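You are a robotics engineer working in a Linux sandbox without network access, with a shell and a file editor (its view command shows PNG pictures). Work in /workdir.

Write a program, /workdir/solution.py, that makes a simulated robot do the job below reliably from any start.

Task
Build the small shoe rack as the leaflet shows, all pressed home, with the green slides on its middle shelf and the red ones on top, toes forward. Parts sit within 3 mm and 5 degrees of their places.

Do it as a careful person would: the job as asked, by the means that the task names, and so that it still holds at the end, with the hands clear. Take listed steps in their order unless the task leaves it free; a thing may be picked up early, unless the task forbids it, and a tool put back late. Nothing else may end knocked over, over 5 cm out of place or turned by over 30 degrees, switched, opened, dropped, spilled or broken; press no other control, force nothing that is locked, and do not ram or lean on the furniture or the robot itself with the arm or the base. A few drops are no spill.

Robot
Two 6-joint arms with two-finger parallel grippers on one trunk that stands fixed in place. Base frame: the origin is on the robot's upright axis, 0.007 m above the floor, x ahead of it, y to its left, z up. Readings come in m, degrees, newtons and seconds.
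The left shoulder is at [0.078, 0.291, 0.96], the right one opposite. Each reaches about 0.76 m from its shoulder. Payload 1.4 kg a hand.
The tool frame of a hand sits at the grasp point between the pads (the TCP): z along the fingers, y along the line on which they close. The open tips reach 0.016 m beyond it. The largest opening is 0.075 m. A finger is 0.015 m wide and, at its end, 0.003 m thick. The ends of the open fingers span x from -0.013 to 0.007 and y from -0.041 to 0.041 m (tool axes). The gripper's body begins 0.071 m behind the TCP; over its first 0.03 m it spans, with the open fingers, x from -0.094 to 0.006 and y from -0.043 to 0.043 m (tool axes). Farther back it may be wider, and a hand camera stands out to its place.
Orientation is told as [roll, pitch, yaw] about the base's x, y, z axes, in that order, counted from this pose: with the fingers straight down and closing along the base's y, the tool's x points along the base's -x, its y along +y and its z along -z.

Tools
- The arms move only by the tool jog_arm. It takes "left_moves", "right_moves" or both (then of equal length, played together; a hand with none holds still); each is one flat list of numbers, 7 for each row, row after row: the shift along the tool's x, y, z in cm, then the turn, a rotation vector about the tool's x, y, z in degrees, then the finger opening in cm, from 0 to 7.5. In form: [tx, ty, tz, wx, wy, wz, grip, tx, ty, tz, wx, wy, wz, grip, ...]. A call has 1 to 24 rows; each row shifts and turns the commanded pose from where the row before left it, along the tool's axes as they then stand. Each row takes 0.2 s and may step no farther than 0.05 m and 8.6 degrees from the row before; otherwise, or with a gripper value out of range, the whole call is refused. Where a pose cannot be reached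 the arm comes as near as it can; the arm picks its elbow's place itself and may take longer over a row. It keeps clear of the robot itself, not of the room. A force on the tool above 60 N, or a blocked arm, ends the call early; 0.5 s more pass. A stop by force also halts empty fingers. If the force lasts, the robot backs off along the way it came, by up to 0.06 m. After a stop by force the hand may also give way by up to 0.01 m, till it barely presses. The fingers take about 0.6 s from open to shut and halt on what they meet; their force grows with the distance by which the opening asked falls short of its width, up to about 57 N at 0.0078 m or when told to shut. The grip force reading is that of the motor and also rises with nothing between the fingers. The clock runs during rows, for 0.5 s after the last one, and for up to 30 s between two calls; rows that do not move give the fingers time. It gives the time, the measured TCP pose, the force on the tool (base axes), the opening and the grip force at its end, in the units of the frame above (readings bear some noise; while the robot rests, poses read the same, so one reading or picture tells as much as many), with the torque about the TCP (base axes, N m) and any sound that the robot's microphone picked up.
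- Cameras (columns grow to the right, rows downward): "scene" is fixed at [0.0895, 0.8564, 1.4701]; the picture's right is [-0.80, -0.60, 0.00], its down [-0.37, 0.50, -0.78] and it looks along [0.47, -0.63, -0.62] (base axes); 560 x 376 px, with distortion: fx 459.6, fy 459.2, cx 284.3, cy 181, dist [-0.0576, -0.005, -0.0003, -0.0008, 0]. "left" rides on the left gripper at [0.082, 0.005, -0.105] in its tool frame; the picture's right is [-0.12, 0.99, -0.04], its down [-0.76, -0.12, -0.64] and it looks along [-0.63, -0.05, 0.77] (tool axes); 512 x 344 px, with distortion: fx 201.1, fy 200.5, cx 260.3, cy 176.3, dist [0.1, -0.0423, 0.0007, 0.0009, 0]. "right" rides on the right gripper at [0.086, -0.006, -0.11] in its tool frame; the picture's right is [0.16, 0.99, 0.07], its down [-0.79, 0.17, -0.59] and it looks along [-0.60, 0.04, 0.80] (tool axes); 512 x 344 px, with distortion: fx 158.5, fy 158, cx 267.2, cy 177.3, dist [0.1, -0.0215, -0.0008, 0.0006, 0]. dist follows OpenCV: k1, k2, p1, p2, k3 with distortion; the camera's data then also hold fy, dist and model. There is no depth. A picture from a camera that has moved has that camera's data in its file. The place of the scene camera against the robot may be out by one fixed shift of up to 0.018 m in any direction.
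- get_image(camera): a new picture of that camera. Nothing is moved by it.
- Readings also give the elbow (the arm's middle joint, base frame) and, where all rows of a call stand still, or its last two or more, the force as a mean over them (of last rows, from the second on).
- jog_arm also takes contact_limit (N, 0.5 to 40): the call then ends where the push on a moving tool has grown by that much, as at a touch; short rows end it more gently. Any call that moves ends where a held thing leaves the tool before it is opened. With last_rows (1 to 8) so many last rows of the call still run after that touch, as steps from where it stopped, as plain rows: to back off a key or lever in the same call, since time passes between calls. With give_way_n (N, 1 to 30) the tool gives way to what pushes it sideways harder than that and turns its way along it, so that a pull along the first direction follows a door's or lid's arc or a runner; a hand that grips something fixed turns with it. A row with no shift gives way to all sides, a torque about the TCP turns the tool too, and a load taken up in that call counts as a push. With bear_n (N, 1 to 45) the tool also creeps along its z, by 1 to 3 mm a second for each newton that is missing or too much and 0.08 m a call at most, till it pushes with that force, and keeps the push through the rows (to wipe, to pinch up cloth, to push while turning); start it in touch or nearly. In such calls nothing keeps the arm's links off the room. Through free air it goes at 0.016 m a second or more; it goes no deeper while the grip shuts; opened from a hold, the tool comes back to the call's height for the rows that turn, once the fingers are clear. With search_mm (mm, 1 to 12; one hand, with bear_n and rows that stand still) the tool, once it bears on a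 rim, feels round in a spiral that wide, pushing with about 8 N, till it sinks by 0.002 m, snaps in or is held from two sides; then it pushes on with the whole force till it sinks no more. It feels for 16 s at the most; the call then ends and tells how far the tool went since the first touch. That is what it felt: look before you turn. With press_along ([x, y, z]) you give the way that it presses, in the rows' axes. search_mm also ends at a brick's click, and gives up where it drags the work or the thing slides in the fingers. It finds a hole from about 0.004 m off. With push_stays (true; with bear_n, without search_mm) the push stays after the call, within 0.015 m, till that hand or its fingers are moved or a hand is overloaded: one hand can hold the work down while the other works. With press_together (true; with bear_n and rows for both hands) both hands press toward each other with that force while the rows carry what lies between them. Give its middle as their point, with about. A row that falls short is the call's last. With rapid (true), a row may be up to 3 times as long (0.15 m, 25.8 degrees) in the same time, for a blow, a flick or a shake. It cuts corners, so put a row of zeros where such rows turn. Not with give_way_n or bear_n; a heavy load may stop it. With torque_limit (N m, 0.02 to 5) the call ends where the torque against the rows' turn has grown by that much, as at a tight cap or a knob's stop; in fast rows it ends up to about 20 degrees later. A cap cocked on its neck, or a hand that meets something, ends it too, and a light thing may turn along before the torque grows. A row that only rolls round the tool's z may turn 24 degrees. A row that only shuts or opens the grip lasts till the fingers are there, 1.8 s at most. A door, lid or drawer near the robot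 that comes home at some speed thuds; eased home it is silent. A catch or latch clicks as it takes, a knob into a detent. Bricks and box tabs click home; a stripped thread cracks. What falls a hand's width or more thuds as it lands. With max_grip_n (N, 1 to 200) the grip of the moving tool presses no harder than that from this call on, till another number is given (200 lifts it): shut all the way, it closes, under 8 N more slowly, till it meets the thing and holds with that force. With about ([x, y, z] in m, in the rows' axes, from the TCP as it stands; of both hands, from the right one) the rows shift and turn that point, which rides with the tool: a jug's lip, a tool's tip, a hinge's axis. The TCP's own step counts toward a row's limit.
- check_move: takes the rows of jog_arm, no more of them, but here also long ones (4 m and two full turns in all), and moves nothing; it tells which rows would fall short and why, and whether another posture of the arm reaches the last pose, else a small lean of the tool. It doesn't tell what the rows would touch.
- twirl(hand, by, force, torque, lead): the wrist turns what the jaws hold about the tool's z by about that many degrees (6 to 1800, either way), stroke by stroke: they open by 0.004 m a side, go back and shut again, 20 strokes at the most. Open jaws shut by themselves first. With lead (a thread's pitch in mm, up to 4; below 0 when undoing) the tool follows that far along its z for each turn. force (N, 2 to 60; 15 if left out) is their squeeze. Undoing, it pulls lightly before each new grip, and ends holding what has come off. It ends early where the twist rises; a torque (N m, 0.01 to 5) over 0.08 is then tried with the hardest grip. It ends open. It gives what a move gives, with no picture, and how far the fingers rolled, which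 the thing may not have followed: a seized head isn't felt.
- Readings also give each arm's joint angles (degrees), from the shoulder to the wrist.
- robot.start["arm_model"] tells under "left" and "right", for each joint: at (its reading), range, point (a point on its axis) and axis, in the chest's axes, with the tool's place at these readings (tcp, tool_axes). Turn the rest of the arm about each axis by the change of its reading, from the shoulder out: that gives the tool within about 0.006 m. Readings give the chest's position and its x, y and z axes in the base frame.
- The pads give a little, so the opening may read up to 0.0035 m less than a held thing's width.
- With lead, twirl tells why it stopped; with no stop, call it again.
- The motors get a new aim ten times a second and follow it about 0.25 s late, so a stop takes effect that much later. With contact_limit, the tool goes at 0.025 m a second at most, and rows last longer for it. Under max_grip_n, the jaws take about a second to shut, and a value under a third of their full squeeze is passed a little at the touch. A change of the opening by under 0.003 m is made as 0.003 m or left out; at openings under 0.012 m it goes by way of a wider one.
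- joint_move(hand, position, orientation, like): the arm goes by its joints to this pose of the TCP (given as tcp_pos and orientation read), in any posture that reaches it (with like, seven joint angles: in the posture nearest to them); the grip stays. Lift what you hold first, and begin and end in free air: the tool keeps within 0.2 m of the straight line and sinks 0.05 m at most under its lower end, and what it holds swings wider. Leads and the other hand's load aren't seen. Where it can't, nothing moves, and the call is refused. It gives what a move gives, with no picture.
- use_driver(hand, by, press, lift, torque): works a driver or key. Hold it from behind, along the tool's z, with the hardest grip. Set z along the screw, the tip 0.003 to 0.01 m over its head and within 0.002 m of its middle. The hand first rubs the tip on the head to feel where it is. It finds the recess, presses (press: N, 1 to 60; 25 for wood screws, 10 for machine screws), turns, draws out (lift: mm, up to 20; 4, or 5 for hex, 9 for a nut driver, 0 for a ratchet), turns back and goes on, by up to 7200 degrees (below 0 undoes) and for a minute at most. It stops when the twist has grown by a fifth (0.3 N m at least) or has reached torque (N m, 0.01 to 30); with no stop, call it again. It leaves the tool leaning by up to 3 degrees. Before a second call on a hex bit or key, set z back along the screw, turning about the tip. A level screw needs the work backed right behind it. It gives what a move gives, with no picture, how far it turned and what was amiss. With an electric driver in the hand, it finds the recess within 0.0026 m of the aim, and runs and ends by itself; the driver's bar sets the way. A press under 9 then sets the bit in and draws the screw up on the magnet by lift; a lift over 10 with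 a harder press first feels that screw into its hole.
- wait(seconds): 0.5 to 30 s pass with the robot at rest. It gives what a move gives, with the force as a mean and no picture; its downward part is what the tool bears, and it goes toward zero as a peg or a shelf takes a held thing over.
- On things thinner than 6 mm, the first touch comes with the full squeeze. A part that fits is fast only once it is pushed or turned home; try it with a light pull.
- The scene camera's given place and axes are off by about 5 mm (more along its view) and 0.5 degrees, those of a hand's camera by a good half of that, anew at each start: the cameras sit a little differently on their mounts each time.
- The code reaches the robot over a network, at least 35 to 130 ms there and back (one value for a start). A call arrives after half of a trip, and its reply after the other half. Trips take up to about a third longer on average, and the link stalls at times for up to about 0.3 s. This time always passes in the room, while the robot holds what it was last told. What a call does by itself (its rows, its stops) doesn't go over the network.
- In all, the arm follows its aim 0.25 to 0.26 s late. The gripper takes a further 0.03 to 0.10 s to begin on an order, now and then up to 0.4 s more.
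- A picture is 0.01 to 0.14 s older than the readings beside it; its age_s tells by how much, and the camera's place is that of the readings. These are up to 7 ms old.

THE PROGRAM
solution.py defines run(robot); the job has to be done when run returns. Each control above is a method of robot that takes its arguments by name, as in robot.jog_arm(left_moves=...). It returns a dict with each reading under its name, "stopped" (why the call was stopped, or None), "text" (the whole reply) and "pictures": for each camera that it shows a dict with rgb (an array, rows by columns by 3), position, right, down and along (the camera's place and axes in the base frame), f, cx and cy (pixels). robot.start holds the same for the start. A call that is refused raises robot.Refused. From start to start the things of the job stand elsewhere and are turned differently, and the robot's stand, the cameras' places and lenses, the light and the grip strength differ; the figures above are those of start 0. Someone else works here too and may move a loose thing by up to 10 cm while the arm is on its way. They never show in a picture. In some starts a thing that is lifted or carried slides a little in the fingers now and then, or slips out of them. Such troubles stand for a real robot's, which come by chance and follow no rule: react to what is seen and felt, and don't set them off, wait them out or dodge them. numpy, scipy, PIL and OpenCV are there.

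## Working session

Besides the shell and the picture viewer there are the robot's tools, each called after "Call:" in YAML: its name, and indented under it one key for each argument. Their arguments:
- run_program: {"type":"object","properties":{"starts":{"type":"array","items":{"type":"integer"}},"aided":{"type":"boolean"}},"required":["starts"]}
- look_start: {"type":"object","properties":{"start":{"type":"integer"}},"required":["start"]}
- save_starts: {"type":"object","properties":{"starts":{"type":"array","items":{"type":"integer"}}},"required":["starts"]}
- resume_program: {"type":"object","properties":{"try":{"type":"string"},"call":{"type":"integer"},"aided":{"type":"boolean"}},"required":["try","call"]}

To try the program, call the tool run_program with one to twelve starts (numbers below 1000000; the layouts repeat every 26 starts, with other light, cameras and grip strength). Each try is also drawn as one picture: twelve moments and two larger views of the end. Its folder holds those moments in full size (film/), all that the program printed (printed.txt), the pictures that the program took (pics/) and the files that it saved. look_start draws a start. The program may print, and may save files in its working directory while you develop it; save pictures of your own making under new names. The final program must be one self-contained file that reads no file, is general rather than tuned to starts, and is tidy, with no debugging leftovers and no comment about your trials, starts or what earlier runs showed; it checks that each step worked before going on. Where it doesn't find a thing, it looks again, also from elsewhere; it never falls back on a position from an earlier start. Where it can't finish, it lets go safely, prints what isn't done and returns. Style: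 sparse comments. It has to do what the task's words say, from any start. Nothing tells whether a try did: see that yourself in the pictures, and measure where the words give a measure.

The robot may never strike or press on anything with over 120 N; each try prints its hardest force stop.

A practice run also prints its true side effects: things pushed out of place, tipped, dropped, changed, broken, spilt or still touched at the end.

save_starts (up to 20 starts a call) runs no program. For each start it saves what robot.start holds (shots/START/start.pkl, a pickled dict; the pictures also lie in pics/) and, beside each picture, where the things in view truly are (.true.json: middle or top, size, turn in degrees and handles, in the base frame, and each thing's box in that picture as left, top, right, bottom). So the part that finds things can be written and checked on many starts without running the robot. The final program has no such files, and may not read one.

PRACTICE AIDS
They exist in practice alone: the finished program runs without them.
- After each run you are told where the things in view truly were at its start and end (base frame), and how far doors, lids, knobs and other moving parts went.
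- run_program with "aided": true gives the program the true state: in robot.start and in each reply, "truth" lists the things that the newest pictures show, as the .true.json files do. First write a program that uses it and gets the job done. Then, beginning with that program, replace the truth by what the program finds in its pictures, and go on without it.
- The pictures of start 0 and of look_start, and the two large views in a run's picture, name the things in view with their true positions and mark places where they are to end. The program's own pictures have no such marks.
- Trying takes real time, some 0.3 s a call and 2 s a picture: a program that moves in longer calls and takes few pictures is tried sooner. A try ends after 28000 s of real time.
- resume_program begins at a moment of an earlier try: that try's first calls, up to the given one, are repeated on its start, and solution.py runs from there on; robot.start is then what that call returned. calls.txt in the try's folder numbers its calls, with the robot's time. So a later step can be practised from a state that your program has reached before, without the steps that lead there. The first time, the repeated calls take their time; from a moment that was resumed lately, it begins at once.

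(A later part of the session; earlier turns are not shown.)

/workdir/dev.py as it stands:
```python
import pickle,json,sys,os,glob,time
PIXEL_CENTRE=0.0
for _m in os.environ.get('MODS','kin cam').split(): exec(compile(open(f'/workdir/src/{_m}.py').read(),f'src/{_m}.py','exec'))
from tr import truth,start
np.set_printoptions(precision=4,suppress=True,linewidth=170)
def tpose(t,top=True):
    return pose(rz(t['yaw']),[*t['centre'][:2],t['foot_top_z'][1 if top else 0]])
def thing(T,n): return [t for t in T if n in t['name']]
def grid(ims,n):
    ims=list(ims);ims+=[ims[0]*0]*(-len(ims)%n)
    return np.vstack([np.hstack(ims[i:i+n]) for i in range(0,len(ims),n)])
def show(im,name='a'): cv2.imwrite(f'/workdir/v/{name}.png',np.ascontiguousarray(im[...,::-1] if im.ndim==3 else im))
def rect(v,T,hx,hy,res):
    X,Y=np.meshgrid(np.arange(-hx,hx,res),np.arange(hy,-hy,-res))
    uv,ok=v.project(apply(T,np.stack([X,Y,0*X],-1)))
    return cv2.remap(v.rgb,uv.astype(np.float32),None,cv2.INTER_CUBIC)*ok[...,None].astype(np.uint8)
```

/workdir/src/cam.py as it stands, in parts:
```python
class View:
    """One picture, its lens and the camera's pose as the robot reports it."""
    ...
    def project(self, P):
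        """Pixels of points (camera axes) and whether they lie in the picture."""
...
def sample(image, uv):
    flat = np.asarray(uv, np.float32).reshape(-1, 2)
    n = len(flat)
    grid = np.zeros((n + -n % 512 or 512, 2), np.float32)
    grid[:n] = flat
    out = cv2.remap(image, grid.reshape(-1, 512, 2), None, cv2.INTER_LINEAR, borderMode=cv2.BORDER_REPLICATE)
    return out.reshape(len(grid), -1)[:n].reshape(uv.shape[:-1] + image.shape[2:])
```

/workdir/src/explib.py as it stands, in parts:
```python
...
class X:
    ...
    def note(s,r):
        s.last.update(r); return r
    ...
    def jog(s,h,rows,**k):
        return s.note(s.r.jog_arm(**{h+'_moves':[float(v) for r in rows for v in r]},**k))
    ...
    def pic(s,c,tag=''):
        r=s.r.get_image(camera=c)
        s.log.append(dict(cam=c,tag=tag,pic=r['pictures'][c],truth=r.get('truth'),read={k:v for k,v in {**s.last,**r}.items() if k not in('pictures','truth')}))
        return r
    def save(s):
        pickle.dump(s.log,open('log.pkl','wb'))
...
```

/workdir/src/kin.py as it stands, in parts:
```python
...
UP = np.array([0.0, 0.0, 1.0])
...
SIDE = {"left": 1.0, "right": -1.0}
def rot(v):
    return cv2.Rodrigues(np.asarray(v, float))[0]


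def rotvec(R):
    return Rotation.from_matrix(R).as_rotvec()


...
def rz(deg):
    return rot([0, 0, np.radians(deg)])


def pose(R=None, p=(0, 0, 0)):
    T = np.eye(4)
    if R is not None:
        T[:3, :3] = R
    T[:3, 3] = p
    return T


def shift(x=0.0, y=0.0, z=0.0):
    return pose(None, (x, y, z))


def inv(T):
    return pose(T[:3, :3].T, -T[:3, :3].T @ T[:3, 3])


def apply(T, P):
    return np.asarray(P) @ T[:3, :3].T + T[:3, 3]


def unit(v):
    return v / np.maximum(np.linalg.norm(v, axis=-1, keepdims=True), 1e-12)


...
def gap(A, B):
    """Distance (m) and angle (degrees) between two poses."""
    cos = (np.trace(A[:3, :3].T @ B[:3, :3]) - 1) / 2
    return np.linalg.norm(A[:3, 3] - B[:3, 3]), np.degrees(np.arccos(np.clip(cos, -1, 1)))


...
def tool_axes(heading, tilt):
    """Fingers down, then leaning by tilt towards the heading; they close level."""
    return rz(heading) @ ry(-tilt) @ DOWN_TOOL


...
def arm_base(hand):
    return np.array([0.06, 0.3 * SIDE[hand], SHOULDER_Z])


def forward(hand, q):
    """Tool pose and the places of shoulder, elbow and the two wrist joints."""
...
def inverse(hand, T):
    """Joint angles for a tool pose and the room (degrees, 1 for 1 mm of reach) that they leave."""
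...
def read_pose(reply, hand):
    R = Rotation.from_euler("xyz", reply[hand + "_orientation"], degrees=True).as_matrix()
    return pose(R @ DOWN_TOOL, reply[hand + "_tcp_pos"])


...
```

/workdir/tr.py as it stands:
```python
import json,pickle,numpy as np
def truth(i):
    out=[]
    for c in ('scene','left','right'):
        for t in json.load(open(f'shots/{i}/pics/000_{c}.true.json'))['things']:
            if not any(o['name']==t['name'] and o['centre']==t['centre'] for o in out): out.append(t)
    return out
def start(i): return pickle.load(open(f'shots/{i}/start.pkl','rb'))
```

View /workdir/v/a.png

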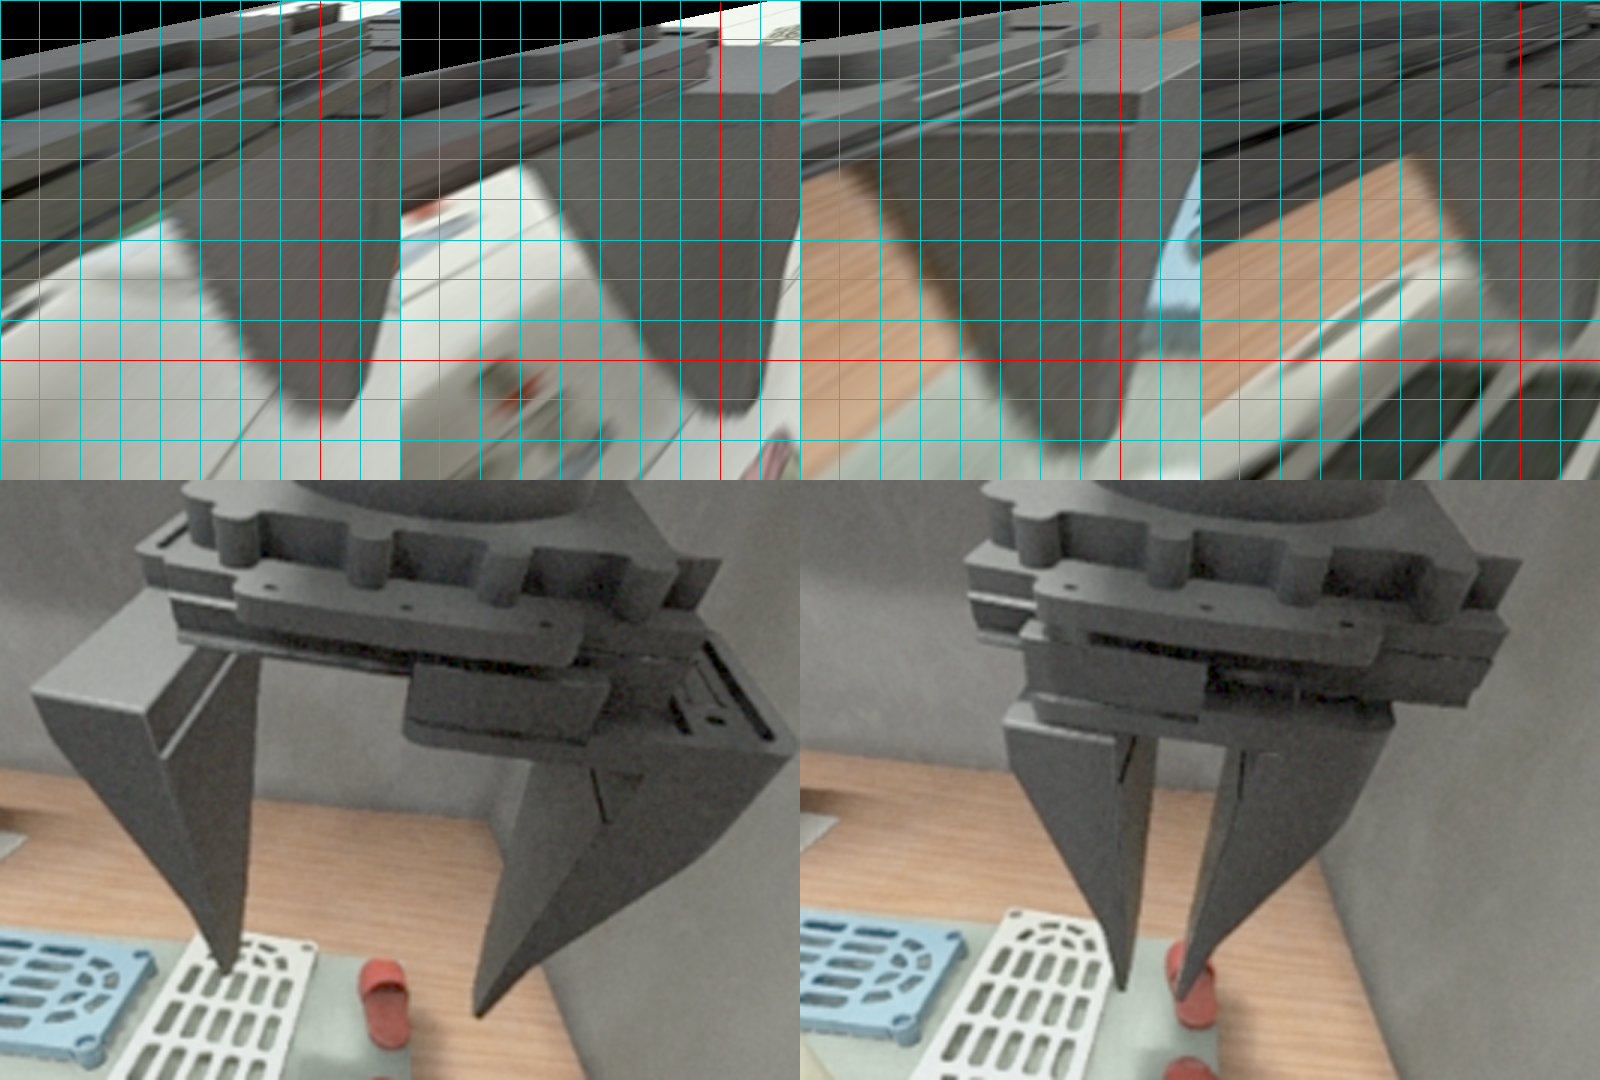

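```bash
cd /workdir; cat > src/fit.py <<'E'
def edge_frame(view, P, along, out):
    """Pixels of edge points, the edges' outward normals there, and pixels per metre across them."""
    uv, ok = view.project(P)
    t = unit(view.project(P + 1e-4 * along)[0] - uv)
    n = np.stack([t[:, 1], -t[:, 0]], -1)
    across = ((view.project(P + 1e-4 * out)[0] - uv) * n).sum(1) / 1e-4
    return uv, n * np.where(across < 0, -1, 1)[:, None], np.abs(across), ok


def find_edges(image, uv, n, reach, floor):
    """Offset along each normal to where a one-channel image falls most, or a colour image changes most."""
    reach = np.broadcast_to(reach, len(uv))[:, None]
    most = np.ceil(reach.max()) + 1.5 if len(uv) else 3
    steps = np.arange(-most, most + 0.1, 0.5)
    profile = sample(image, uv[:, None] + steps[:, None] * n[:, None])
    fall = profile[:, :-2] - profile[:, 2:]
    if fall.ndim == 3:
        fall = np.linalg.norm(fall, axis=2)
    a, b, c, at = fall[:, :-2], fall[:, 1:-1], fall[:, 2:], steps[2:-2]
    merit = b * ((b >= a) & (b > c) & (np.abs(at) <= reach)) * (1 - 0.6 * (at / reach) ** 2)
    i, k = np.arange(len(uv)), merit.argmax(1)
    a, b, c = a[i, k], b[i, k], c[i, k]
    offset = at[k] + 0.25 * (a - c) / np.minimum(a - 2 * b + c, -1e-6)
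    found = (merit[i, k] > 0) & (b > floor)
    return np.where(found, offset, 0), found * np.clip(b / (3 * floor), 0, 1)


class Fit:
    """Outcome of fit_edges: parameters, their information matrix and the share of edges met."""

    def __init__(self, x, info, hits, tried):
        self.x, self.info, self.hits, self.tried = x, info, hits, tried
        self.count = sum(h.sum() for h in hits)
        self.share = self.count / max(sum(t.sum() for t in tried), 1)


def fit_edges(parts, x, prior, reaches, noise=0.6, floor=3.0):
    """Moves parameters x till model edges lie on picture edges.

    A part is (view, image, model, visible): model(x) gives points, tangents and outward
    directions in the camera's axes. prior(x) gives residuals in standard deviations.
    """
    x = np.array(x, float)
    nudges = 1e-5 * np.eye(len(x))
    for reach in reaches:
        rows, wanted, weights, spans, used = [], [], [], [], []
        for view, image, model, visible in parts:
            P, along, out = model(x)
            uv, n, scale, ok = edge_frame(view, P, along, out)
            ok = ok & visible(x, P, uv, scale)
            uv, n, span = uv[ok], n[ok], np.clip(scale[ok] * 0.009, min(reach, 1.5), reach)
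            offset, weight = find_edges(image, uv, n, span, floor)
            rows.append(np.stack([((view.project(model(x + d)[0][ok])[0] - uv) * n).sum(1) for d in nudges], 1) / 1e-5)
            wanted.append(offset)
            weights.append(weight)
            used.append(ok)
        J, offset, weight = np.vstack(rows), np.concatenate(wanted), np.concatenate(weights)
        r0 = prior(x)
        K = np.stack([prior(x + d) - r0 for d in nudges], 1) / 1e-5
        step = np.zeros(len(x))
        for width in (1.0, 0.5, 0.3, 0.25):
            w = weight / (1 + ((offset - J @ step) / max(reach * width, 0.5)) ** 2) ** 2 / noise ** 2
            info = J.T @ (J * w[:, None]) + K.T @ K
            step = np.linalg.solve(info, J.T @ (w * offset) - K.T @ r0)
        x += step
    met = np.split((weight > 0) & (np.abs(offset - J @ step) < 0.8), np.cumsum([u.sum() for u in used])[:-1])
    hits = [u.copy() for u in used]
    for hit, u, m in zip(hits, used, met):
        hit[u] = m
    return Fit(x, info, hits, used)


def twist(x):
    return pose(rot(x[3:6]), x[:3])


def untwist(T):
    return np.r_[T[:3, 3], rotvec(T[:3, :3])]
E
cat > geo.py <<'E'
import os;os.environ['MODS']='kin cam fit'
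from dev import *
from scipy.spatial.transform import Rotation
names='px py sl sw sr fx r1 r2 r3 r4 gap hx hy bx by br hr'.split()
g0=np.array([.0565,.0255,.0232,.008,.006,.086,.0105,.026,.0355,.0505,.0045,.1475,.0725,.138,.063,.012,.0085])
def outline(g):
    px,py,sl,sw,sr,fx,r1,r2,r3,r4,gp,hx,hy,bx,by,br,hr=g
    P=[];N=[]
    def line(a,b,n,k):
        t=(np.arange(k)+.5)/k;P.append(np.array(a)+t[:,None]*(np.array(b)-a));N.append(np.tile(n,(k,1)))
    def arc(c,r,a,b,k,sg):
        t=np.radians(a+(b-a)*(np.arange(k)+.5)/k);u=np.stack([np.cos(t),np.sin(t)],1);P.append(c+r*u);N.append(sg*u)
    for i in (-1,0,1):
        for j in range(-2,3):
            x,y=i*px,j*py
            line((x,y+sw),(x+sl-sr,y+sw),(0,-1),3);arc(np.array([x+sl-sr,y+sw-sr]),sr,0,90,2,-1);line((x+sl,y),(x+sl,y+sw-sr),(-1,0),1)
    c=np.array([fx,0])
    arc(c,r2,22,68,4,-1)
    for a in (0,45): arc(c,r3,a+14,a+31,2,1);arc(c,r4,a+11,a+34,4,-1)
    for a,sg,lo,hi in((0,1,r1+.004,r2-.004),(90,-1,r1+.004,r2-.004),(0,1,r3+.003,r4-.003),(45,1,r3+.003,r4-.003),(45,-1,r3+.003,r4-.003),(90,-1,r3+.003,r4-.003)):
        u=np.array([np.cos(np.radians(a)),np.sin(np.radians(a))]);n=sg*np.array([-u[1],u[0]])
        line(c+u*lo+n*gp,c+u*hi+n*gp,n,2)
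    line((0,hy),(.128,hy),(0,1),16);line((hx,0),(hx,.053),(1,0),8)
    arc(np.array([bx,by]),br,-25,115,6,1);arc(np.array([bx,by]),hr,0,360,12,-1)
    P=np.vstack(P);N=np.vstack(N)
    S=np.array([[1,1],[1,-1],[-1,1],[-1,-1]])[:,None]
    P=np.c_[(P*S).reshape(-1,2),np.zeros(4*len(P))];N=np.c_[(N*S).reshape(-1,2),np.zeros(len(P))]
    return P,np.cross(UP,N),N
CH={'blue':(-.6,.3,1.),'pink':(.9,-.6,.4),'cream':(.34,.33,.33)}
def coarse(v,img,T0,free,rng=np.random.default_rng(0)):
    P,_,N=outline(g0);k=rng.permutation(len(P))[:200];P=P[k];N=N[k]
    Q=np.stack([P-.0035*N,P+.0035*N]).astype(np.float32)
    Qc=apply(T0,Q)
    piv=np.array([0,0,0.1])
    def score(X):
        R=Rotation.from_rotvec(X[:,3:]).as_matrix()
        W=np.einsum('kij,anj->kani',R,Qc-piv)+(piv+X[:,:3])[:,None,None]
        uv,ok=v.project(W);I=sample(img,uv);ok=ok.all(1)
        return (np.tanh((I[:,0]-I[:,1])/(0.1*abs(I[:,0])+5))*ok).sum(1)
    sg=np.r_[[.008]*3,[.045]*3]
    X=rng.normal(size=(3000,6))*sg;s=score(X);k=np.argsort(-s)[:30];X=X[k];s=s[k]
    for f in (.3,.2,.15,.1,.07):
        Y=X[:,None]+rng.normal(size=(len(X),30,6))*sg*f;Y[:,0]=X;t=score(Y.reshape(-1,6)).reshape(len(X),-1)
        X=Y[np.arange(len(X)),t.argmax(1)];s=t.max(1)
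    return [shift(*piv)@twist(x)@shift(*-piv)@T0 for x in X[np.argsort(-s)[:3]]]
def fitone(v,name,T0,g=g0,s=1):
    img=v.soft@np.float32(CH[name]);M=outline(g);best=None
    T0=T0.copy();T0[:3,3]/=s
    for T in coarse(v,img,T0,None):
        def model(x):
            A=T@twist(x);return apply(A,M[0]),M[1]@A[:3,:3].T,M[2]@A[:3,:3].T
        f=fit_edges([(v,img,model,lambda x,P,uv,sc:sc>200)],np.zeros(6),lambda x:x/.1,(6,4,3,2,1.5))
        if best is None or f.count>best[0].count: best=(f,T@twist(f.x),img)
    return best
if __name__=='__main__':
  L=pickle.load(open('runs/004_start0/log.pkl','rb'))+pickle.load(open('runs/003_start0/log.pkl','rb'))
  Tr=truth(0);s=0.288/.3;good=[]
  for i,e in enumerate(L[:48]):
    v=View(e['pic']);h=e['cam']
    for n in CH:
        W=tpose(thing(Tr,n)[0]);T0=inv(v.T)@W
        if not v.project(T0[:3,3][None])[1][0] or np.linalg.norm(T0[:3,3])>0.36 or (inv(T0)[2,3])<.09: continue
        f,T,img=fitone(v,n,T0,s=s)
        Ts=T.copy();Ts[:3,3]*=s
        rd=read_pose(e['read'],h);tr=W@inv(Ts)@inv(v.T)@rd
        print(i,h,n,f.count,'%.2f'%f.share,((tr-rd)[:3,3]*1000).round(1),np.degrees(rotvec(tr[:3,:3]@rd[:3,:3].T)).round(1),'dq',(inverse(h,tr)[0]-inverse(h,rd)[0]).round(1))
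        if f.share>.6 and n!='pink': good.append((v,img,T))
  g=g0.copy()
  for it in range(4):
    parts=[]
    for v,img,T in good:
        def model(x,T=T):
            M=outline(x);return apply(T,M[0]),M[1]@T[:3,:3].T,M[2]@T[:3,:3].T
        parts.append((v,img,model,lambda x,P,uv,sc:sc>650))
    g=fit_edges(parts,g,lambda x:np.r_[(x-g0)/.003,(x[13]+x[15]-.15)/1e-6],(2,1.5)).x
    M=outline(g)
    for k,(v,img,T) in enumerate(good):
        def model(x):
            A=T@twist(x);return apply(A,M[0]),M[1]@A[:3,:3].T,M[2]@A[:3,:3].T
        good[k]=(v,img,T@twist(fit_edges([(v,img,model,lambda x,P,uv,sc:sc>200)],np.zeros(6),lambda x:x/.1,(2,1.5)).x))
  print(dict(zip(names,(g*1000).round(2).tolist())))
E
time python3 geo.py
```

```text
0 left pink 550 0.90 [ 0.4 -1.6  0.5] [-1.2 -0.3  4.3] dq [ 0.6 -0.3  0.2 -0.3 -0.9 -3.8]
1 left blue 381 0.87 [ 3.9 -1.6 -1.1] [-0.4 -0.8  4.6] dq [ 0.5 -0.2  0.5 -1.2 -0.7 -4.1]
1 left pink 458 0.88 [ 5.1 -0.6 -1.3] [-0.4 -1.   4. ] dq [ 0.5  0.   0.  -1.1 -0.7 -3.4]
2 left blue 241 0.76 [ 2.5 -0.9  1.8] [0.3 0.3 4.7] dq [ 0.7  0.2 -0.8  0.6 -0.8 -4. ]
2 left pink 367 0.59 [ 4.1 -0.4  0.8] [0.4 0.2 4.3] dq [ 0.6  0.7 -1.5  0.8 -0.6 -3.7]
3 left pink 309 0.72 [ 5.4 -1.  -0.3] [-0.6 -0.5  4.3] dq [ 0.6  1.1 -2.3  0.6 -1.  -3.6]
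4 left pink 345 0.75 [ 4.8  1.  -0.3] [ 0.3 -0.7  4.8] dq [ 0.7  0.2 -0.6 -0.5 -0.8 -4.1]
14 left blue 557 0.93 [-4.   3.2 -0.9] [-1.3  1.4  5.1] dq [ 0.7 -1.6  3.3 -2.1 -1.1 -4.7]
15 left blue 439 0.69 [-5.5  1.7 -1.8] [-1.3  1.   4.9] dq [ 0.7 -0.5  1.1 -0.3 -1.6 -4.2]
17 left pink 446 0.94 [-0.1 -2.7 -1.5] [-1.7 -0.4  3.5] dq [ 0.5 -0.6  1.3 -1.1 -1.1 -3.3]
19 right cream 569 0.89 [-2.2  3.6 -3.6] [ 1.6 -0.2  0.7] dq [ 0.  -1.4  3.4 -2.6  1.5 -0.7]
20 right blue 442 0.84 [-0.5  4.6 -4.4] [ 1.6 -0.4  0.3] dq [ 0.1 -0.7  2.2 -2.3  1.4 -0.5]
20 right cream 404 0.63 [-2.4  4.2 -2.8] [ 1.  -0.3  0.3] dq [ 0.3 -1.2  2.8 -2.2  0.8 -0.2]
21 right blue 400 0.92 [-2.   5.  -4.7] [1.8 0.  0.6] dq [ 0.1 -1.2  3.5 -2.7  1.7 -0.5]
21 right cream 442 0.74 [-3.8  4.3 -3.4] [1.5 0.2 0.7] dq [ 0.2 -1.7  4.1 -2.6  1.5 -0.6]
23 right cream 606 0.95 [ 1.   4.8 -2.4] [ 1.2 -0.9  1. ] dq [ 0.2 -0.6  1.5 -2.   1.3 -0.4]
25 left pink 563 0.91 [ 1.6 -1.1  0.2] [-0.6 -0.7  4.5] dq [ 0.7 -0.4  0.5 -0.8 -0.8 -3.8]
26 left pink 551 0.86 [-0.8 -1.4  1.2] [-1.   0.9  3.7] dq [ 0.6  0.3 -0.5  1.  -0.8 -3.2]
27 left pink 453 0.93 [ 2.3 -2.4  0.9] [-1.7 -0.5  3.9] dq [ 0.4 -0.2  0.2 -0.5 -0.9 -3.7]
28 left pink 478 0.89 [5.9 0.3 1.9] [-0.5 -0.8  4.7] dq [ 0.5  0.3 -0.9 -0.3 -0.7 -4.2]
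29 left pink 259 0.84 [-1.4 -1.8  1.4] [-2.5 -0.4  3.9] dq [ 0.6 -0.3  0.3 -0.  -0.9 -4.1]
39 left blue 526 0.96 [-5.1  2.7 -4.4] [-2.7  0.9  4.8] dq [ 0.8 -0.9  1.9 -1.1 -1.6 -4.6]
40 left blue 605 0.95 [-6.4  2.2 -3.6] [-2.1  0.8  4.6] dq [ 0.5 -0.4  1.  -0.2 -1.2 -4.5]
43 right cream 603 0.94 [-2.4  3.2 -3.2] [ 1.7 -0.4  0.5] dq [-0.1 -1.6  3.3 -2.5  1.5 -0.6]
44 right cream 507 0.79 [-4.   2.4 -3.2] [1.5 0.2 0.4] dq [-0.1 -0.7  2.  -1.4  1.5 -0.6]
45 right cream 551 0.86 [-3.7  5.7 -2.8] [1.4 0.2 0.9] dq [ 0.3 -0.6  1.8 -1.2  1.4 -0.4]
46 right cream 458 0.91 [-2.1  2.7 -6.2] [0.4 1.  2. ] dq [-0.2  0.9  0.4 -0.7  1.9 -1.2]
{'px': 56.39, 'py': 25.52, 'sl': 23.94, 'sw': 8.15, 'sr': 7.41, 'fx': 86.8, 'r1': 10.5, 'r2': 25.34, 'r3': 34.3, 'r4': 49.32, 'gap': 3.76, 'hx': 147.69, 'hy': 72.68, 'bx': 137.69, 'by': 62.44, 'br': 12.31, 'hr': 8.3}
real	0m12.605s
user	0m12.689s
sys	0m0.866s
```

```bash
cd /workdir; sed -n '/^names=/,/^if __name__/p' geo.py | head -n -1 > src/geofit.py; cat >> src/explib.py <<'E'
PIXEL_CENTRE=0.0
def extra(r): return [l for l in r['text'].split('\n') if not l.startswith(('left_','right_','time','chest')) and 'joints allow' not in l]
class Y(X):
    def __init__(s,robot):
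        X.__init__(s,robot); s.E={h:np.eye(4) for h in SIDE}; s.s=s.thing('blue')[0]['size'][0]/.3
        s.z0=s.thing('blue')[0]['foot_top_z'][0]
    def see(s,c):
        r=s.pic(c)
        new=r['truth'];names={t['name'] for t in new}
        s.truth=new+[t for t in s.truth if t['name'] not in names]
        return r
    def W(s,n):
        t=s.thing(n)[0];return pose(rz(t['yaw']),[*t['centre'][:2],t['foot_top_z'][1]])
    def loc(s,h,n):
        v=View(s.see(h)['pictures'][h]);rd=s.T(h);M=inv(rd)@v.T;W=s.W(n)
        f,T,_=fitone(v,n,inv(rd@s.E[h]@M)@W,s=s.s);T[:3,3]*=s.s
        if f.share>.45 and f.count>100: s.E[h]=inv(rd)@W@inv(T)@inv(M)
        print('loc',n,f.count,'%.2f'%f.share,(s.E[h][:3,3]*1000).round(1),np.degrees(rotvec(s.E[h][:3,:3])).round(1))
    def true(s,h): return s.T(h)@s.E[h]
    def mv(s,h,T,g=None,n=0,step=0.03,verbose=False,**k):
        if g is not None: s.grip[h]=g
        T=T@inv(s.E[h])
        if inverse(h,T)[1]<2: print('ROOM',inverse(h,T))
        R=s.rows(s.cmd[h],T,s.grip[h],step)
        for i in range(0,len(R),24):
            r=s.jog(h,R[i:i+24],**k)
            if r['stopped'] or extra(r): print('STOP',r['stopped'],extra(r))
            if r['stopped']: s.cmd[h]=s.T(h);return r
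        s.cmd[h]=T;o=[]
        for i in range(n+1):
            d,a=gap(s.T(h),T);o.append('%.1f/%.1f'%(d*1000,a))
            if i==n or (d<.0005 and a<.4): break
            D=untwist(inv(s.T(h))@T)*(0 if i==0 else .6)
            s.jog(h,[[*(D[:3]*100),*np.degrees(D[3:]),s.grip[h]]]);s.cmd[h]=s.cmd[h]@twist(D)
        if n: print('settle',' '.join(o))
        return r
    def hold(s,h,n=2,g=None,**k):
        if g is not None: s.grip[h]=g
        r=s.jog(h,[[0]*6+[s.grip[h]]]*n,**k); s.st(h,r,str({a:b for a,b in k.items() if a!='press_along'})); return r
    def st(s,h,r,tag=''):
        print(tag,'t',r['time'],'p',s.true(h)[:3,3],r[h+'_orientation'],'F',r[h+'_contact_force'],'w',r[h+'_width'],r[h+'_grasp_force'],r['stopped'] or '',extra(r) or '')
    def near(s,n,p):
        t=min(s.thing(n),key=lambda t:np.linalg.norm(np.array(t['centre'][:2])-p[:2]));print('   ',n,t['centre'],'yaw',t['yaw'],'tilt',t['tilt'],t['foot_top_z']);return t
    def down(s,h): return [float(v) for v in -s.true(h)[2,:3]]
E
cat > e3.py <<'E'
def run(robot):
    x=Y(robot);s=x.s
    B=x.W('blue');tubes=[np.array(t['centre']) for t in x.thing('short tube')]
    x.mv('right',pose(tool_axes(0,15),(.35,-.35,.97)))
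    for k,(h,c,tl,off) in enumerate([('left',(-1,-1),20,0),('left',(-1,1),35,0.0015),('right',(1,-1),25,0.003),('right',(1,1),42,0)]):
        hole=apply(B,(c[0]*.1376*s,c[1]*.0625*s,0))
        tubes.sort(key=lambda t:-SIDE[h]*t[1]+t[0]);t=tubes.pop(0)
        bear=lambda p:np.degrees(np.arctan2(*(p-arm_base(h))[1::-1]))
        top=t+[0,0,.0635*s]
        G=pose(tool_axes(bear(t)*.6,tl),top-[0,0,.016])@shift(0.002,0,0)
        x.mv(h,shift(z=.06)@G,4.0);x.loc(h,'blue')
        x.mv(h,shift(z=.04)@G,n=3);x.mv(h,G,n=6);x.see(h)
        x.hold(h,1,0);x.see(h);x.near('short',t)
        x.st(h,x.mv(h,shift(z=.04)@G,step=.01),'lift');x.mv(h,shift(z=.14)@G)
        P=pose(tool_axes(bear(hole),tl),hole+[0,0,.127*s-.016+.006])
        x.mv(h,pose(tool_axes(bear(hole),tl),[hole[0]-.04,hole[1],G[2,3]+.13]));x.mv(h,P,n=2);x.loc(h,'blue')
        for i in range(2):
            x.mv(h,P,n=6);x.see(h);u=x.near('short',hole)
            P=shift(hole[0]-u['centre'][0],hole[1]-u['centre'][1],hole[2]+.004-u['foot_top_z'][0])@P
        P=shift(0,off,0)@P
        x.mv(h,P,n=6);x.see(h);u=x.near('short',hole);print('hole',hole)
        if k in (0,1):
            for d in range(3,34,3):
                x.st(h,x.mv(h,shift(z=-d/1000)@P),'down %d'%d)
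                if d%9==0: x.see(h);x.near('short',hole)
        else:
            x.hold(h,3,bear_n=10,search_mm=5,press_along=x.down(h));x.see(h);x.near('short',hole)
            for F in (15,25,40):
                x.hold(h,8,bear_n=F,press_along=x.down(h));x.see(h);x.near('short',hole)
        x.hold(h,1,4.0);x.cmd[h]=x.T(h)
        x.mv(h,shift(-.04,0,.08)@x.true(h));x.see(h);x.near('short',hole);x.near('blue',hole)
        x.mv(h,pose(tool_axes(0,20),(.38,.3*SIDE[h],.97)),n=2)
    x.see('scene');x.save()
E
cat src/kin.py src/explib.py src/cam.py src/fit.py src/geofit.py e3.py > solution.py; sed -i 's/^g0=.*/g0=np.array([.0564,.0255,.0239,.00815,.0074,.0868,.0105,.0253,.0343,.0493,.0038,.1476,.0726,.1376,.0625,.0124,.0084])/' solution.py src/geofit.py geo.py
```

```text
(no output)
```

Call:
run_program:
  starts: [0]
  aided: true

```text
start 0: the program ran to its end; ended at 233 s after 253 calls; force stops 0; side effects: none; picture: runs/005_start0/film.png
truly, at the start (base frame, m): small blue shelf middle [0.548, 0.076, 0.759], turned -88.0 degrees; small green slide middle [0.398, 0.409, 0.769], turned 28.0 degrees; small green slide middle [0.543, 0.46, 0.769], turned -178.0 degrees; small red slide middle [0.446, -0.338, 0.769], turned 9.0 degrees; small red slide middle [0.615, -0.324, 0.769], turned 12.0 degrees; small cream shelf middle [0.532, -0.166, 0.759], turned 0.0 degrees; small pink shelf middle [0.466, 0.303, 0.759], turned -165.0 degrees; short tube middle [0.405, -0.053, 0.811], turned 18.0 degrees; short tube middle [0.359, -0.055, 0.811], turned 171.0 degrees; short tube middle [0.402, 0.014, 0.811], turned 82.0 degrees; short tube middle [0.356, 0.012, 0.811], turned -16.0 degrees; short tube middle [0.399, 0.081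, 0.811], turned -179.0 degrees; short tube middle [0.353, 0.079, 0.811], turned 3.0 degrees; short tube middle [0.396, 0.148, 0.811], turned -175.0 degrees; short tube middle [0.35, 0.146, 0.811], turned -59.0 degrees; tube block middle [0.378, 0.047, 0.757], turned 93.0 degrees
truly, at the end (base frame, m): small blue shelf middle [0.547, 0.077, 0.759], turned -88.0 degrees; small green slide middle [0.398, 0.409, 0.769], turned 28.0 degrees; small green slide middle [0.543, 0.46, 0.769], turned -178.0 degrees; small red slide middle [0.446, -0.338, 0.769], turned 9.0 degrees; small red slide middle [0.615, -0.324, 0.769], turned 12.0 degrees; small cream shelf middle [0.532, -0.166, 0.759], turned 0.0 degrees; small pink shelf middle [0.466, 0.303, 0.759], turned -165.0 degrees; short tube middle [0.615, -0.05, 0.824], turned 1.0 degrees; short tube middle [0.491, -0.057, 0.823], turned 180.0 degrees; short tube middle [0.404, 0.014, 0.811], turned 81.0 degrees; short tube middle [0.358, 0.012, 0.811], turned -16.0 degrees; short tube middle [0.401, 0.081, 0.811], turned -179.0 degrees; short tube middle [0.355, 0.079, 0.811], turned 2.0 degrees; short tube middle [0.604, 0.211, 0.823], turned -172.0 degrees; short tube middle [0.483, 0.208, 0.823], turned -53.0 degrees; tube block middle [0.38, 0.046, 0.757], turned 93.0 degrees
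w 0.0139 57.2  
    short [0.493, -0.057, 0.823] yaw 180.0 tilt 1 [0.761, 0.884]
{} t 166.5 p [ 0.4676 -0.0618  0.816 ] [-1.6, -25.5, 28.3] F [0.6, 0.0, -0.1] w 0.04 0.0  
    short [0.492, -0.057, 0.823] yaw -180.0 tilt 0 [0.762, 0.884]
    blue [0.548, 0.077, 0.759] yaw -88.0 tilt 0 [0.744, 0.773]
settle 6.0/0.8 5.8/0.7 1.3/0.4
loc blue 332 0.73 [6.5 3.3 4.2] [-1.5  0.6 -1.2]
settle 10.2/2.2 6.2/1.4 4.5/0.8 1.8/0.4
settle 6.7/1.6 2.9/0.6 2.9/0.6 0.8/0.4 1.1/0.3 1.1/0.3 1.4/0.3
{} t 184.9 p [ 0.4034 -0.0525  0.8539] [0.0, -42.9, 19.5] F [0.2, 0.5, 1.0] w 0.0143 56.7  
    short [0.407, -0.054, 0.811] yaw 17.0 tilt 1 [0.75, 0.872]
lift t 186.4 p [ 0.4052 -0.0513  0.8914] [0.1, -42.9, 19.5] F [0.1, -0.3, -1.5] w 0.0143 56.8  
settle 8.5/1.7 7.1/1.5 1.0/0.4
loc blue 357 0.85 [6.5 3.2 3.9] [-1.4  0.3 -0.9]
settle 1.7/0.7 1.8/0.7 1.9/0.5 1.9/0.2 1.6/0.3 2.7/0.5 2.4/0.7
    short [0.614, -0.059, 0.84] yaw 20.0 tilt 1 [0.779, 0.902]
settle 5.7/1.2 5.4/0.9 3.3/0.6 2.7/0.6 2.7/0.3 2.1/0.5 1.9/0.5
    short [0.617, -0.053, 0.841] yaw 19.0 tilt 0 [0.78, 0.902]
settle 3.4/0.1 3.8/0.3 3.4/0.3 2.2/0.2 2.3/0.7 1.4/0.5 3.5/0.8
    short [0.608, -0.056, 0.834] yaw 19.0 tilt 2 [0.773, 0.895]
hole [ 0.6126 -0.0539  0.773 ]
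{'bear_n': 10, 'search_mm': 5} t 219.2 p [ 0.6052 -0.0473  0.8659] [-1.3, -44.2, 23.3] F [0.8, 0.5, 4.9] w 0.0143 57.2 stopped in row 3 (right hand): it sank and bears again, or is held from two sides; the commanded pose is now the measured one ['the right tool went since the first touch: [0.0017, 0.0029, -0.0109]', 'stopped in row 3 (right hand): it sank and bears again, or is held from two sides; the commanded pose is now the measured one']
    short [0.611, -0.053, 0.824] yaw 18.0 tilt 1 [0.763, 0.885]
{'bear_n': 15} t 221.5 p [ 0.6075 -0.0464  0.8626] [-1.3, -45.5, 23.3] F [-5.1, -3.0, 13.4] w 0.0143 57.5  
    short [0.612, -0.052, 0.824] yaw 17.0 tilt 1 [0.762, 0.885]
{'bear_n': 25} t 223.8 p [ 0.6329 -0.035   0.8562] [-1.1, -53.4, 23.0] F [-2.6, -1.4, 15.5] w 0.0139 56.8  
    short [0.627, -0.047, 0.823] yaw 12.0 tilt 16 [0.762, 0.884]
{'bear_n': 40} t 226.1 p [ 0.6555 -0.0296  0.8422] [0.4, -62.8, 20.3] F [3.8, -1.5, 18.9] w 0.0139 57.1  
    short [0.642, -0.045, 0.821] yaw 13.0 tilt 27 [0.762, 0.879]
{} t 227.2 p [ 0.6121 -0.0447  0.7825] [-0.6, -48.5, 22.3] F [0.9, 0.5, 4.1] w 0.04 0.1  
    short [0.615, -0.05, 0.824] yaw 1.0 tilt 6 [0.762, 0.886]
    blue [0.547, 0.077, 0.759] yaw -88.0 tilt 0 [0.744, 0.773]
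settle 11.7/3.5 10.1/4.1 5.7/2.7
```

```bash
cd /workdir; head -n -32 runs/005_start0/printed.txt | cut -c1-125 | sed 's/ w 0.01.*//' | awk 'NR<62 || NR>74'; python3 - <<'E'
from dev import *
L=pickle.load(open('runs/005_start0/log.pkl','rb'))
print(len(L))
show(grid([L[i]['pic']['rgb'][::-1,::-1] for i in (0,2,6,9,17,20,-12,-7,-3)],3))
E
```

```text
loc blue 421 0.67 [ 3.5 -2.5 -1.2] [ 0.8  0.9 -5. ]
settle 7.2/1.4 4.3/0.4 2.2/0.6 1.9/0.3
settle 5.6/1.1 2.5/0.2 1.3/0.3 0.8/0.3 0.6/0.1 0.6/0.1 0.6/0.1
{} t 13.9 p [0.3485 0.1474 0.8547] [2.5, -20.8, -21.9] F [-1.8, 0.9, -0.4]
    short [0.35, 0.147, 0.811] yaw -59.0 tilt 1 [0.75, 0.872]
lift t 15.5 p [0.3496 0.1447 0.8934] [2.5, -21.3, -22.2] F [0.9, 0.6, -1.4]
settle 6.7/1.1 4.2/0.4 3.2/0.6
loc blue 572 0.89 [ 1.6 -2.4  0.6] [ 1.1  0.  -4.6]
settle 3.0/0.7 2.3/0.5 2.0/0.4 0.2/0.2
    short [0.483, 0.206, 0.843] yaw -55.0 tilt 1 [0.782, 0.904]
settle 2.9/0.3 2.6/0.2 2.0/0.3 1.0/0.3 0.8/0.2 1.2/0.2 1.0/0.2
    short [0.485, 0.208, 0.837] yaw -54.0 tilt 1 [0.775, 0.898]
settle 2.4/0.3 2.4/0.3 1.1/0.3 0.9/0.1 0.7/0.1 0.7/0.1 0.2/0.1
    short [0.482, 0.207, 0.838] yaw -54.0 tilt 1 [0.777, 0.9]
hole [0.4834 0.2059 0.773 ]
down 3 t 37.2 p [0.4806 0.2045 0.8796] [2.7, -19.5, -17.4] F [0.5, -0.8, 0.5]
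down 6 t 38.0 p [0.4816 0.204  0.8786] [2.7, -19.7, -17.4] F [-1.1, -0.6, 1.0]
down 9 t 38.8 p [0.4809 0.2045 0.8762] [2.7, -19.6, -17.4] F [0.4, -0.9, 7.2]
    short [0.481, 0.207, 0.834] yaw -54.0 tilt 1 [0.773, 0.895]
down 12 t 39.7 p [0.4807 0.2049 0.8756] [2.8, -19.7, -17.5] F [0.7, -0.1, 11.7]
down 15 t 40.5 p [0.4804 0.2053 0.8747] [2.8, -19.8, -17.5] F [-0.3, 0.2, 16.8]
down 18 t 41.3 p [0.4802 0.2056 0.8743] [2.8, -19.9, -17.5] F [-2.9, -0.3, 20.4]
    short [0.481, 0.207, 0.834] yaw -54.0 tilt 1 [0.773, 0.895]
down 21 t 42.2 p [0.4816 0.2041 0.8734] [2.8, -20.3, -17.7] F [-1.7, -0.4, 23.3]
down 24 t 43.0 p [0.4863 0.2033 0.872 ] [3.0, -21.6, -17.7] F [-2.9, 0.1, 22.7]
down 27 t 43.8 p [0.4871 0.2031 0.8711] [3.0, -21.7, -17.7] F [-3.0, 0.5, 25.5]
    short [0.486, 0.206, 0.833] yaw -52.0 tilt 5 [0.772, 0.895]
STOP None ['heard: snap']
down 30 t 44.7 p [0.4892 0.2028 0.8628] [2.9, -21.8, -17.6] F [-3.1, 1.2, 17.4]
down 33 t 45.5 p [0.4892 0.203  0.8623] [2.9, -21.9, -17.6] F [-2.4, 0.9, 20.9]
{} t 46.5 p [0.4837 0.2044 0.8518] [2.8, -20.3, -17.5] F [-0.8, -0.6, 0.1] w 0.0403 0.0  
    short [0.483, 0.207, 0.823] yaw -52.0 tilt 0 [0.762, 0.884]
    blue [0.548, 0.076, 0.759] yaw -88.0 tilt 0 [0.744, 0.773]
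settle 6.2/0.5 4.7/0.3 1.9/0.3
loc blue 506 0.80 [ 2.8 -0.5 -0.2] [ 1.4  0.5 -4.4]
settle 3.8/1.5 2.2/1.0 2.1/0.7 3.6/0.5
settle 7.7/1.5 4.5/0.7 2.8/0.6 2.0/0.3 2.0/0.2 2.2/0.2 0.7/0.1
{} t 63.4 p [0.3936 0.1489 0.8538] [4.4, -35.1, -19.7] F [-0.5, 0.9, 0.4]
    short [0.397, 0.148, 0.811] yaw -175.0 tilt 0 [0.75, 0.872]
lift t 64.8 p [0.396  0.1469 0.8915] [4.3, -35.6, -19.7] F [-0.1, -0.3, -1.0]
settle 7.7/1.5 4.6/0.8 2.2/0.3
loc blue 234 0.92 [ 2.6 -0.8 -0.6] [ 0.8 -0.1 -4.5]
settle 1.8/0.7 1.3/0.4 0.5/0.4 0.7/0.0 0.9/0.2 0.8/0.2 0.6/0.2
    short [0.607, 0.208, 0.842] yaw -171.0 tilt 0 [0.781, 0.903]
settle 4.1/1.0 4.2/0.9 4.0/0.7 2.4/0.2 1.8/0.2 2.3/0.5 1.9/0.1
    short [0.603, 0.21, 0.835] yaw -171.0 tilt 1 [0.774, 0.896]
settle 2.5/0.3 2.6/0.2 1.3/0.3 1.2/0.1 1.8/0.2 1.5/0.2 0.6/0.1
    short [0.604, 0.212, 0.84] yaw -171.0 tilt 0 [0.779, 0.901]
hole [0.6034 0.2101 0.773 ]
down 3 t 89.8 p [0.5963 0.2147 0.8779] [3.8, -33.9, -14.8] F [0.1, 0.6, -0.2]
down 6 t 90.6 p [0.5976 0.2141 0.8781] [3.9, -34.0, -14.8] F [0.0, 1.4, 0.2]
down 9 t 91.4 p [0.5977 0.2131 0.8762] [3.9, -34.0, -14.9] F [-2.1, -0.1, 5.9]
    short [0.601, 0.212, 0.834] yaw -171.0 tilt 1 [0.773, 0.895]
down 12 t 92.3 p [0.5975 0.2133 0.8755] [3.9, -34.1, -14.9] F [-1.6, 0.2, 12.5]
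down 15 t 93.1 p [0.5976 0.2143 0.8749] [3.9, -34.2, -14.8] F [-3.6, 0.1, 15.2]
down 18 t 93.9 p [0.5977 0.2145 0.8739] [3.9, -34.5, -14.8] F [-4.7, -0.4, 17.9]
    short [0.602, 0.212, 0.834] yaw -171.0 tilt 1 [0.773, 0.895]
down 21 t 94.8 p [0.5997 0.2138 0.8729] [4.0, -34.9, -14.9] F [-5.6, 0.6, 17.9]
STOP None ['heard: snap']
down 24 t 95.6 p [0.6033 0.2122 0.8641] [3.7, -35.3, -14.8] F [-3.9, -0.8, 9.1]
down 27 t 96.4 p [0.6036 0.2125 0.8639] [3.8, -35.6, -14.8] F [-3.3, 0.2, 13.3]
settle 5.4/1.1 2.8/0.6 1.6/0.5
loc blue 560 0.90 [4.8 1.2 5.2] [-1.3  0.1 -0.7]
settle 2.2/0.8 4.3/0.8 3.2/0.6 1.0/0.3 0.6/0.1 0.6/0.1 0.0/0.1
    short [0.495, -0.061, 0.84] yaw 176.0 tilt 0 [0.779, 0.901]
settle 3.3/0.7 3.6/0.7 3.0/0.6 2.0/0.4 0.2/0.1
    short [0.492, -0.057, 0.838] yaw 176.0 tilt 0 [0.777, 0.899]
settle 2.1/0.3 2.1/0.3 1.4/0.2 0.6/0.2 1.1/0.1 0.6/0.0 0.6/0.0
    short [0.492, -0.055, 0.84] yaw 177.0 tilt 0 [0.779, 0.901]
hole [ 0.4926 -0.0581  0.773 ]
{'bear_n': 10, 'search_mm': 5} t 158.5 p [ 0.4841 -0.0542  0.8656] [-1.8, -29.2, 28.9] F [0.2, -2.3, 7.0]
    short [0.489, -0.057, 0.824] yaw 180.0 tilt 2 [0.762, 0.885]
{'bear_n': 15} t 160.8 p [ 0.4845 -0.0543  0.8632] [-1.9, -29.6, 28.4] F [1.1, -2.4, 16.7]
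    short [0.49, -0.057, 0.823] yaw 180.0 tilt 2 [0.762, 0.884]
{'bear_n': 25} t 163.1 p [ 0.4862 -0.0539  0.8596] [-2.0, -30.3, 28.4] F [-2.4, -4.6, 24.8]
    short [0.491, -0.057, 0.823] yaw 180.0 tilt 1 [0.761, 0.884]
{'bear_n': 40} t 165.4 p [ 0.488  -0.0529  0.8436] [-1.8, -31.5, 28.0] F [-7.7, -8.0, 36.2]
47
```

View /workdir/v/a.png

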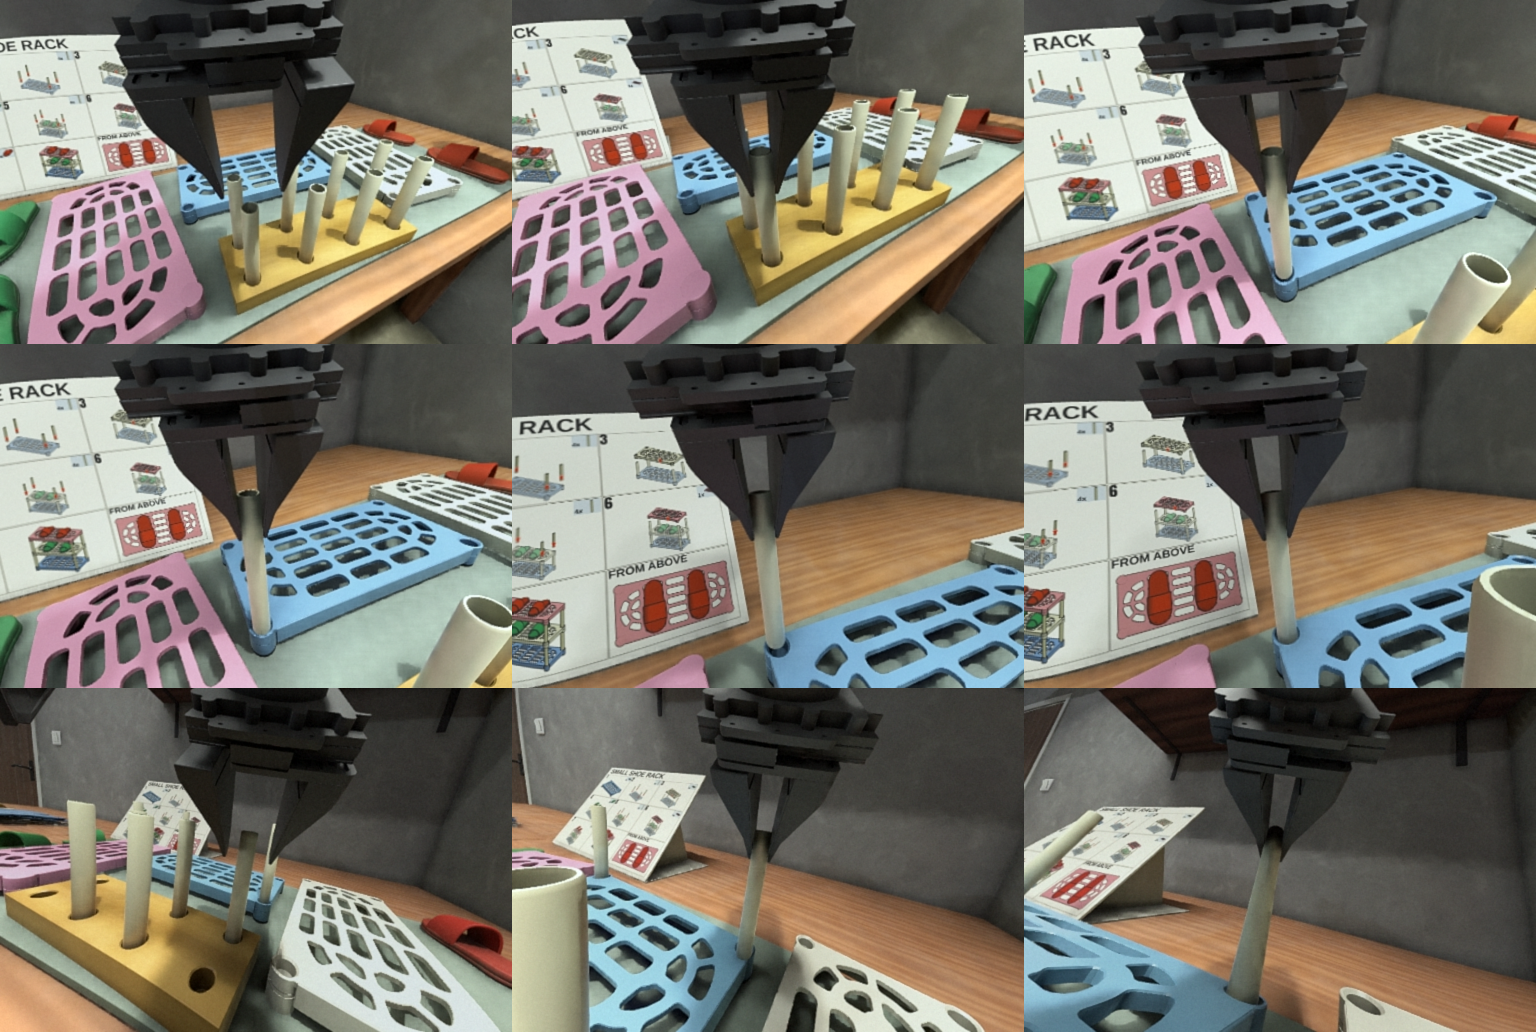

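```bash
cd /workdir; cat > e4.py <<'E'
def run(robot):
    x=Y(robot);h='right';rec=[]
    def J(rows,tag):
        for r in rows: x.cmd[h]=x.cmd[h]@twist(np.r_[np.array(r[:3])/100,np.radians(r[3:6])])
        t0=x.last['time']
        r=x.jog(h,rows) if rows else x.note(robot.wait(seconds=1.0))
        e=(x.T(h)[:3,3]-x.cmd[h][:3,3])*1000;dq=inverse(h,x.T(h))[0]-inverse(h,x.cmd[h])[0]
        print('%-8s %.1f'%(tag,r['time']-t0),e.round(1),dq.round(2))
        rec.append((tag,r['time'],x.cmd[h],x.T(h)))
    A=pose(tool_axes(10,35),(.56,-.22,.95));B=pose(tool_axes(-10,25),(.42,-.34,.98))
    Z=[0]*6+[7.5]
    J(x.rows(x.cmd[h],A,7.5),'big')
    for i in range(4): J([Z],'zero')
    J(x.rows(x.cmd[h],B,7.5),'big')
    for i in range(2): J([],'wait')
    J([Z]*5,'zero5');J([Z]*5,'zero5')
    J(x.rows(x.cmd[h],A,7.5)+[Z]*5,'big+5')
    J([Z],'zero')
    B1=shift(z=.01)@B
    J(x.rows(x.cmd[h],B1,7.5)+x.rows(B1,B,7.5,.002),'big+slow')
    J([Z],'zero')
    J(x.rows(x.cmd[h],A,7.5,.01),'slow')
    J([Z],'zero')
    q=inverse(h,A)[0]
    for amp in (1.5,1.5):
        rows=[];P=x.cmd[h]
        for k in (1,-.8,.6,-.45,.3,-.15,0):
            Q=forward(h,q+k*amp*np.array([.6,.6,-1,1.2,1.2,1.2]))[0];rows+=x.rows(P,Q,7.5,.05,8);P=Q
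        J(rows,'dither')
    for i in range(5): J(x.rows(x.cmd[h],shift(z=-.003)@x.cmd[h],7.5),'down3')
    for i in range(2): J(x.rows(x.cmd[h],shift(z=-.012)@x.cmd[h],7.5,.003),'down12')
    for d in (1,1,1,-1,-1,-1,-1): J(x.rows(x.cmd[h],shift(d*.001)@x.cmd[h],7.5),'x%d'%d)
    pickle.dump(rec,open('rec.pkl','wb'))
E
cat src/kin.py src/explib.py src/cam.py src/fit.py src/geofit.py e4.py > solution.py
```

```text
(no output)
```

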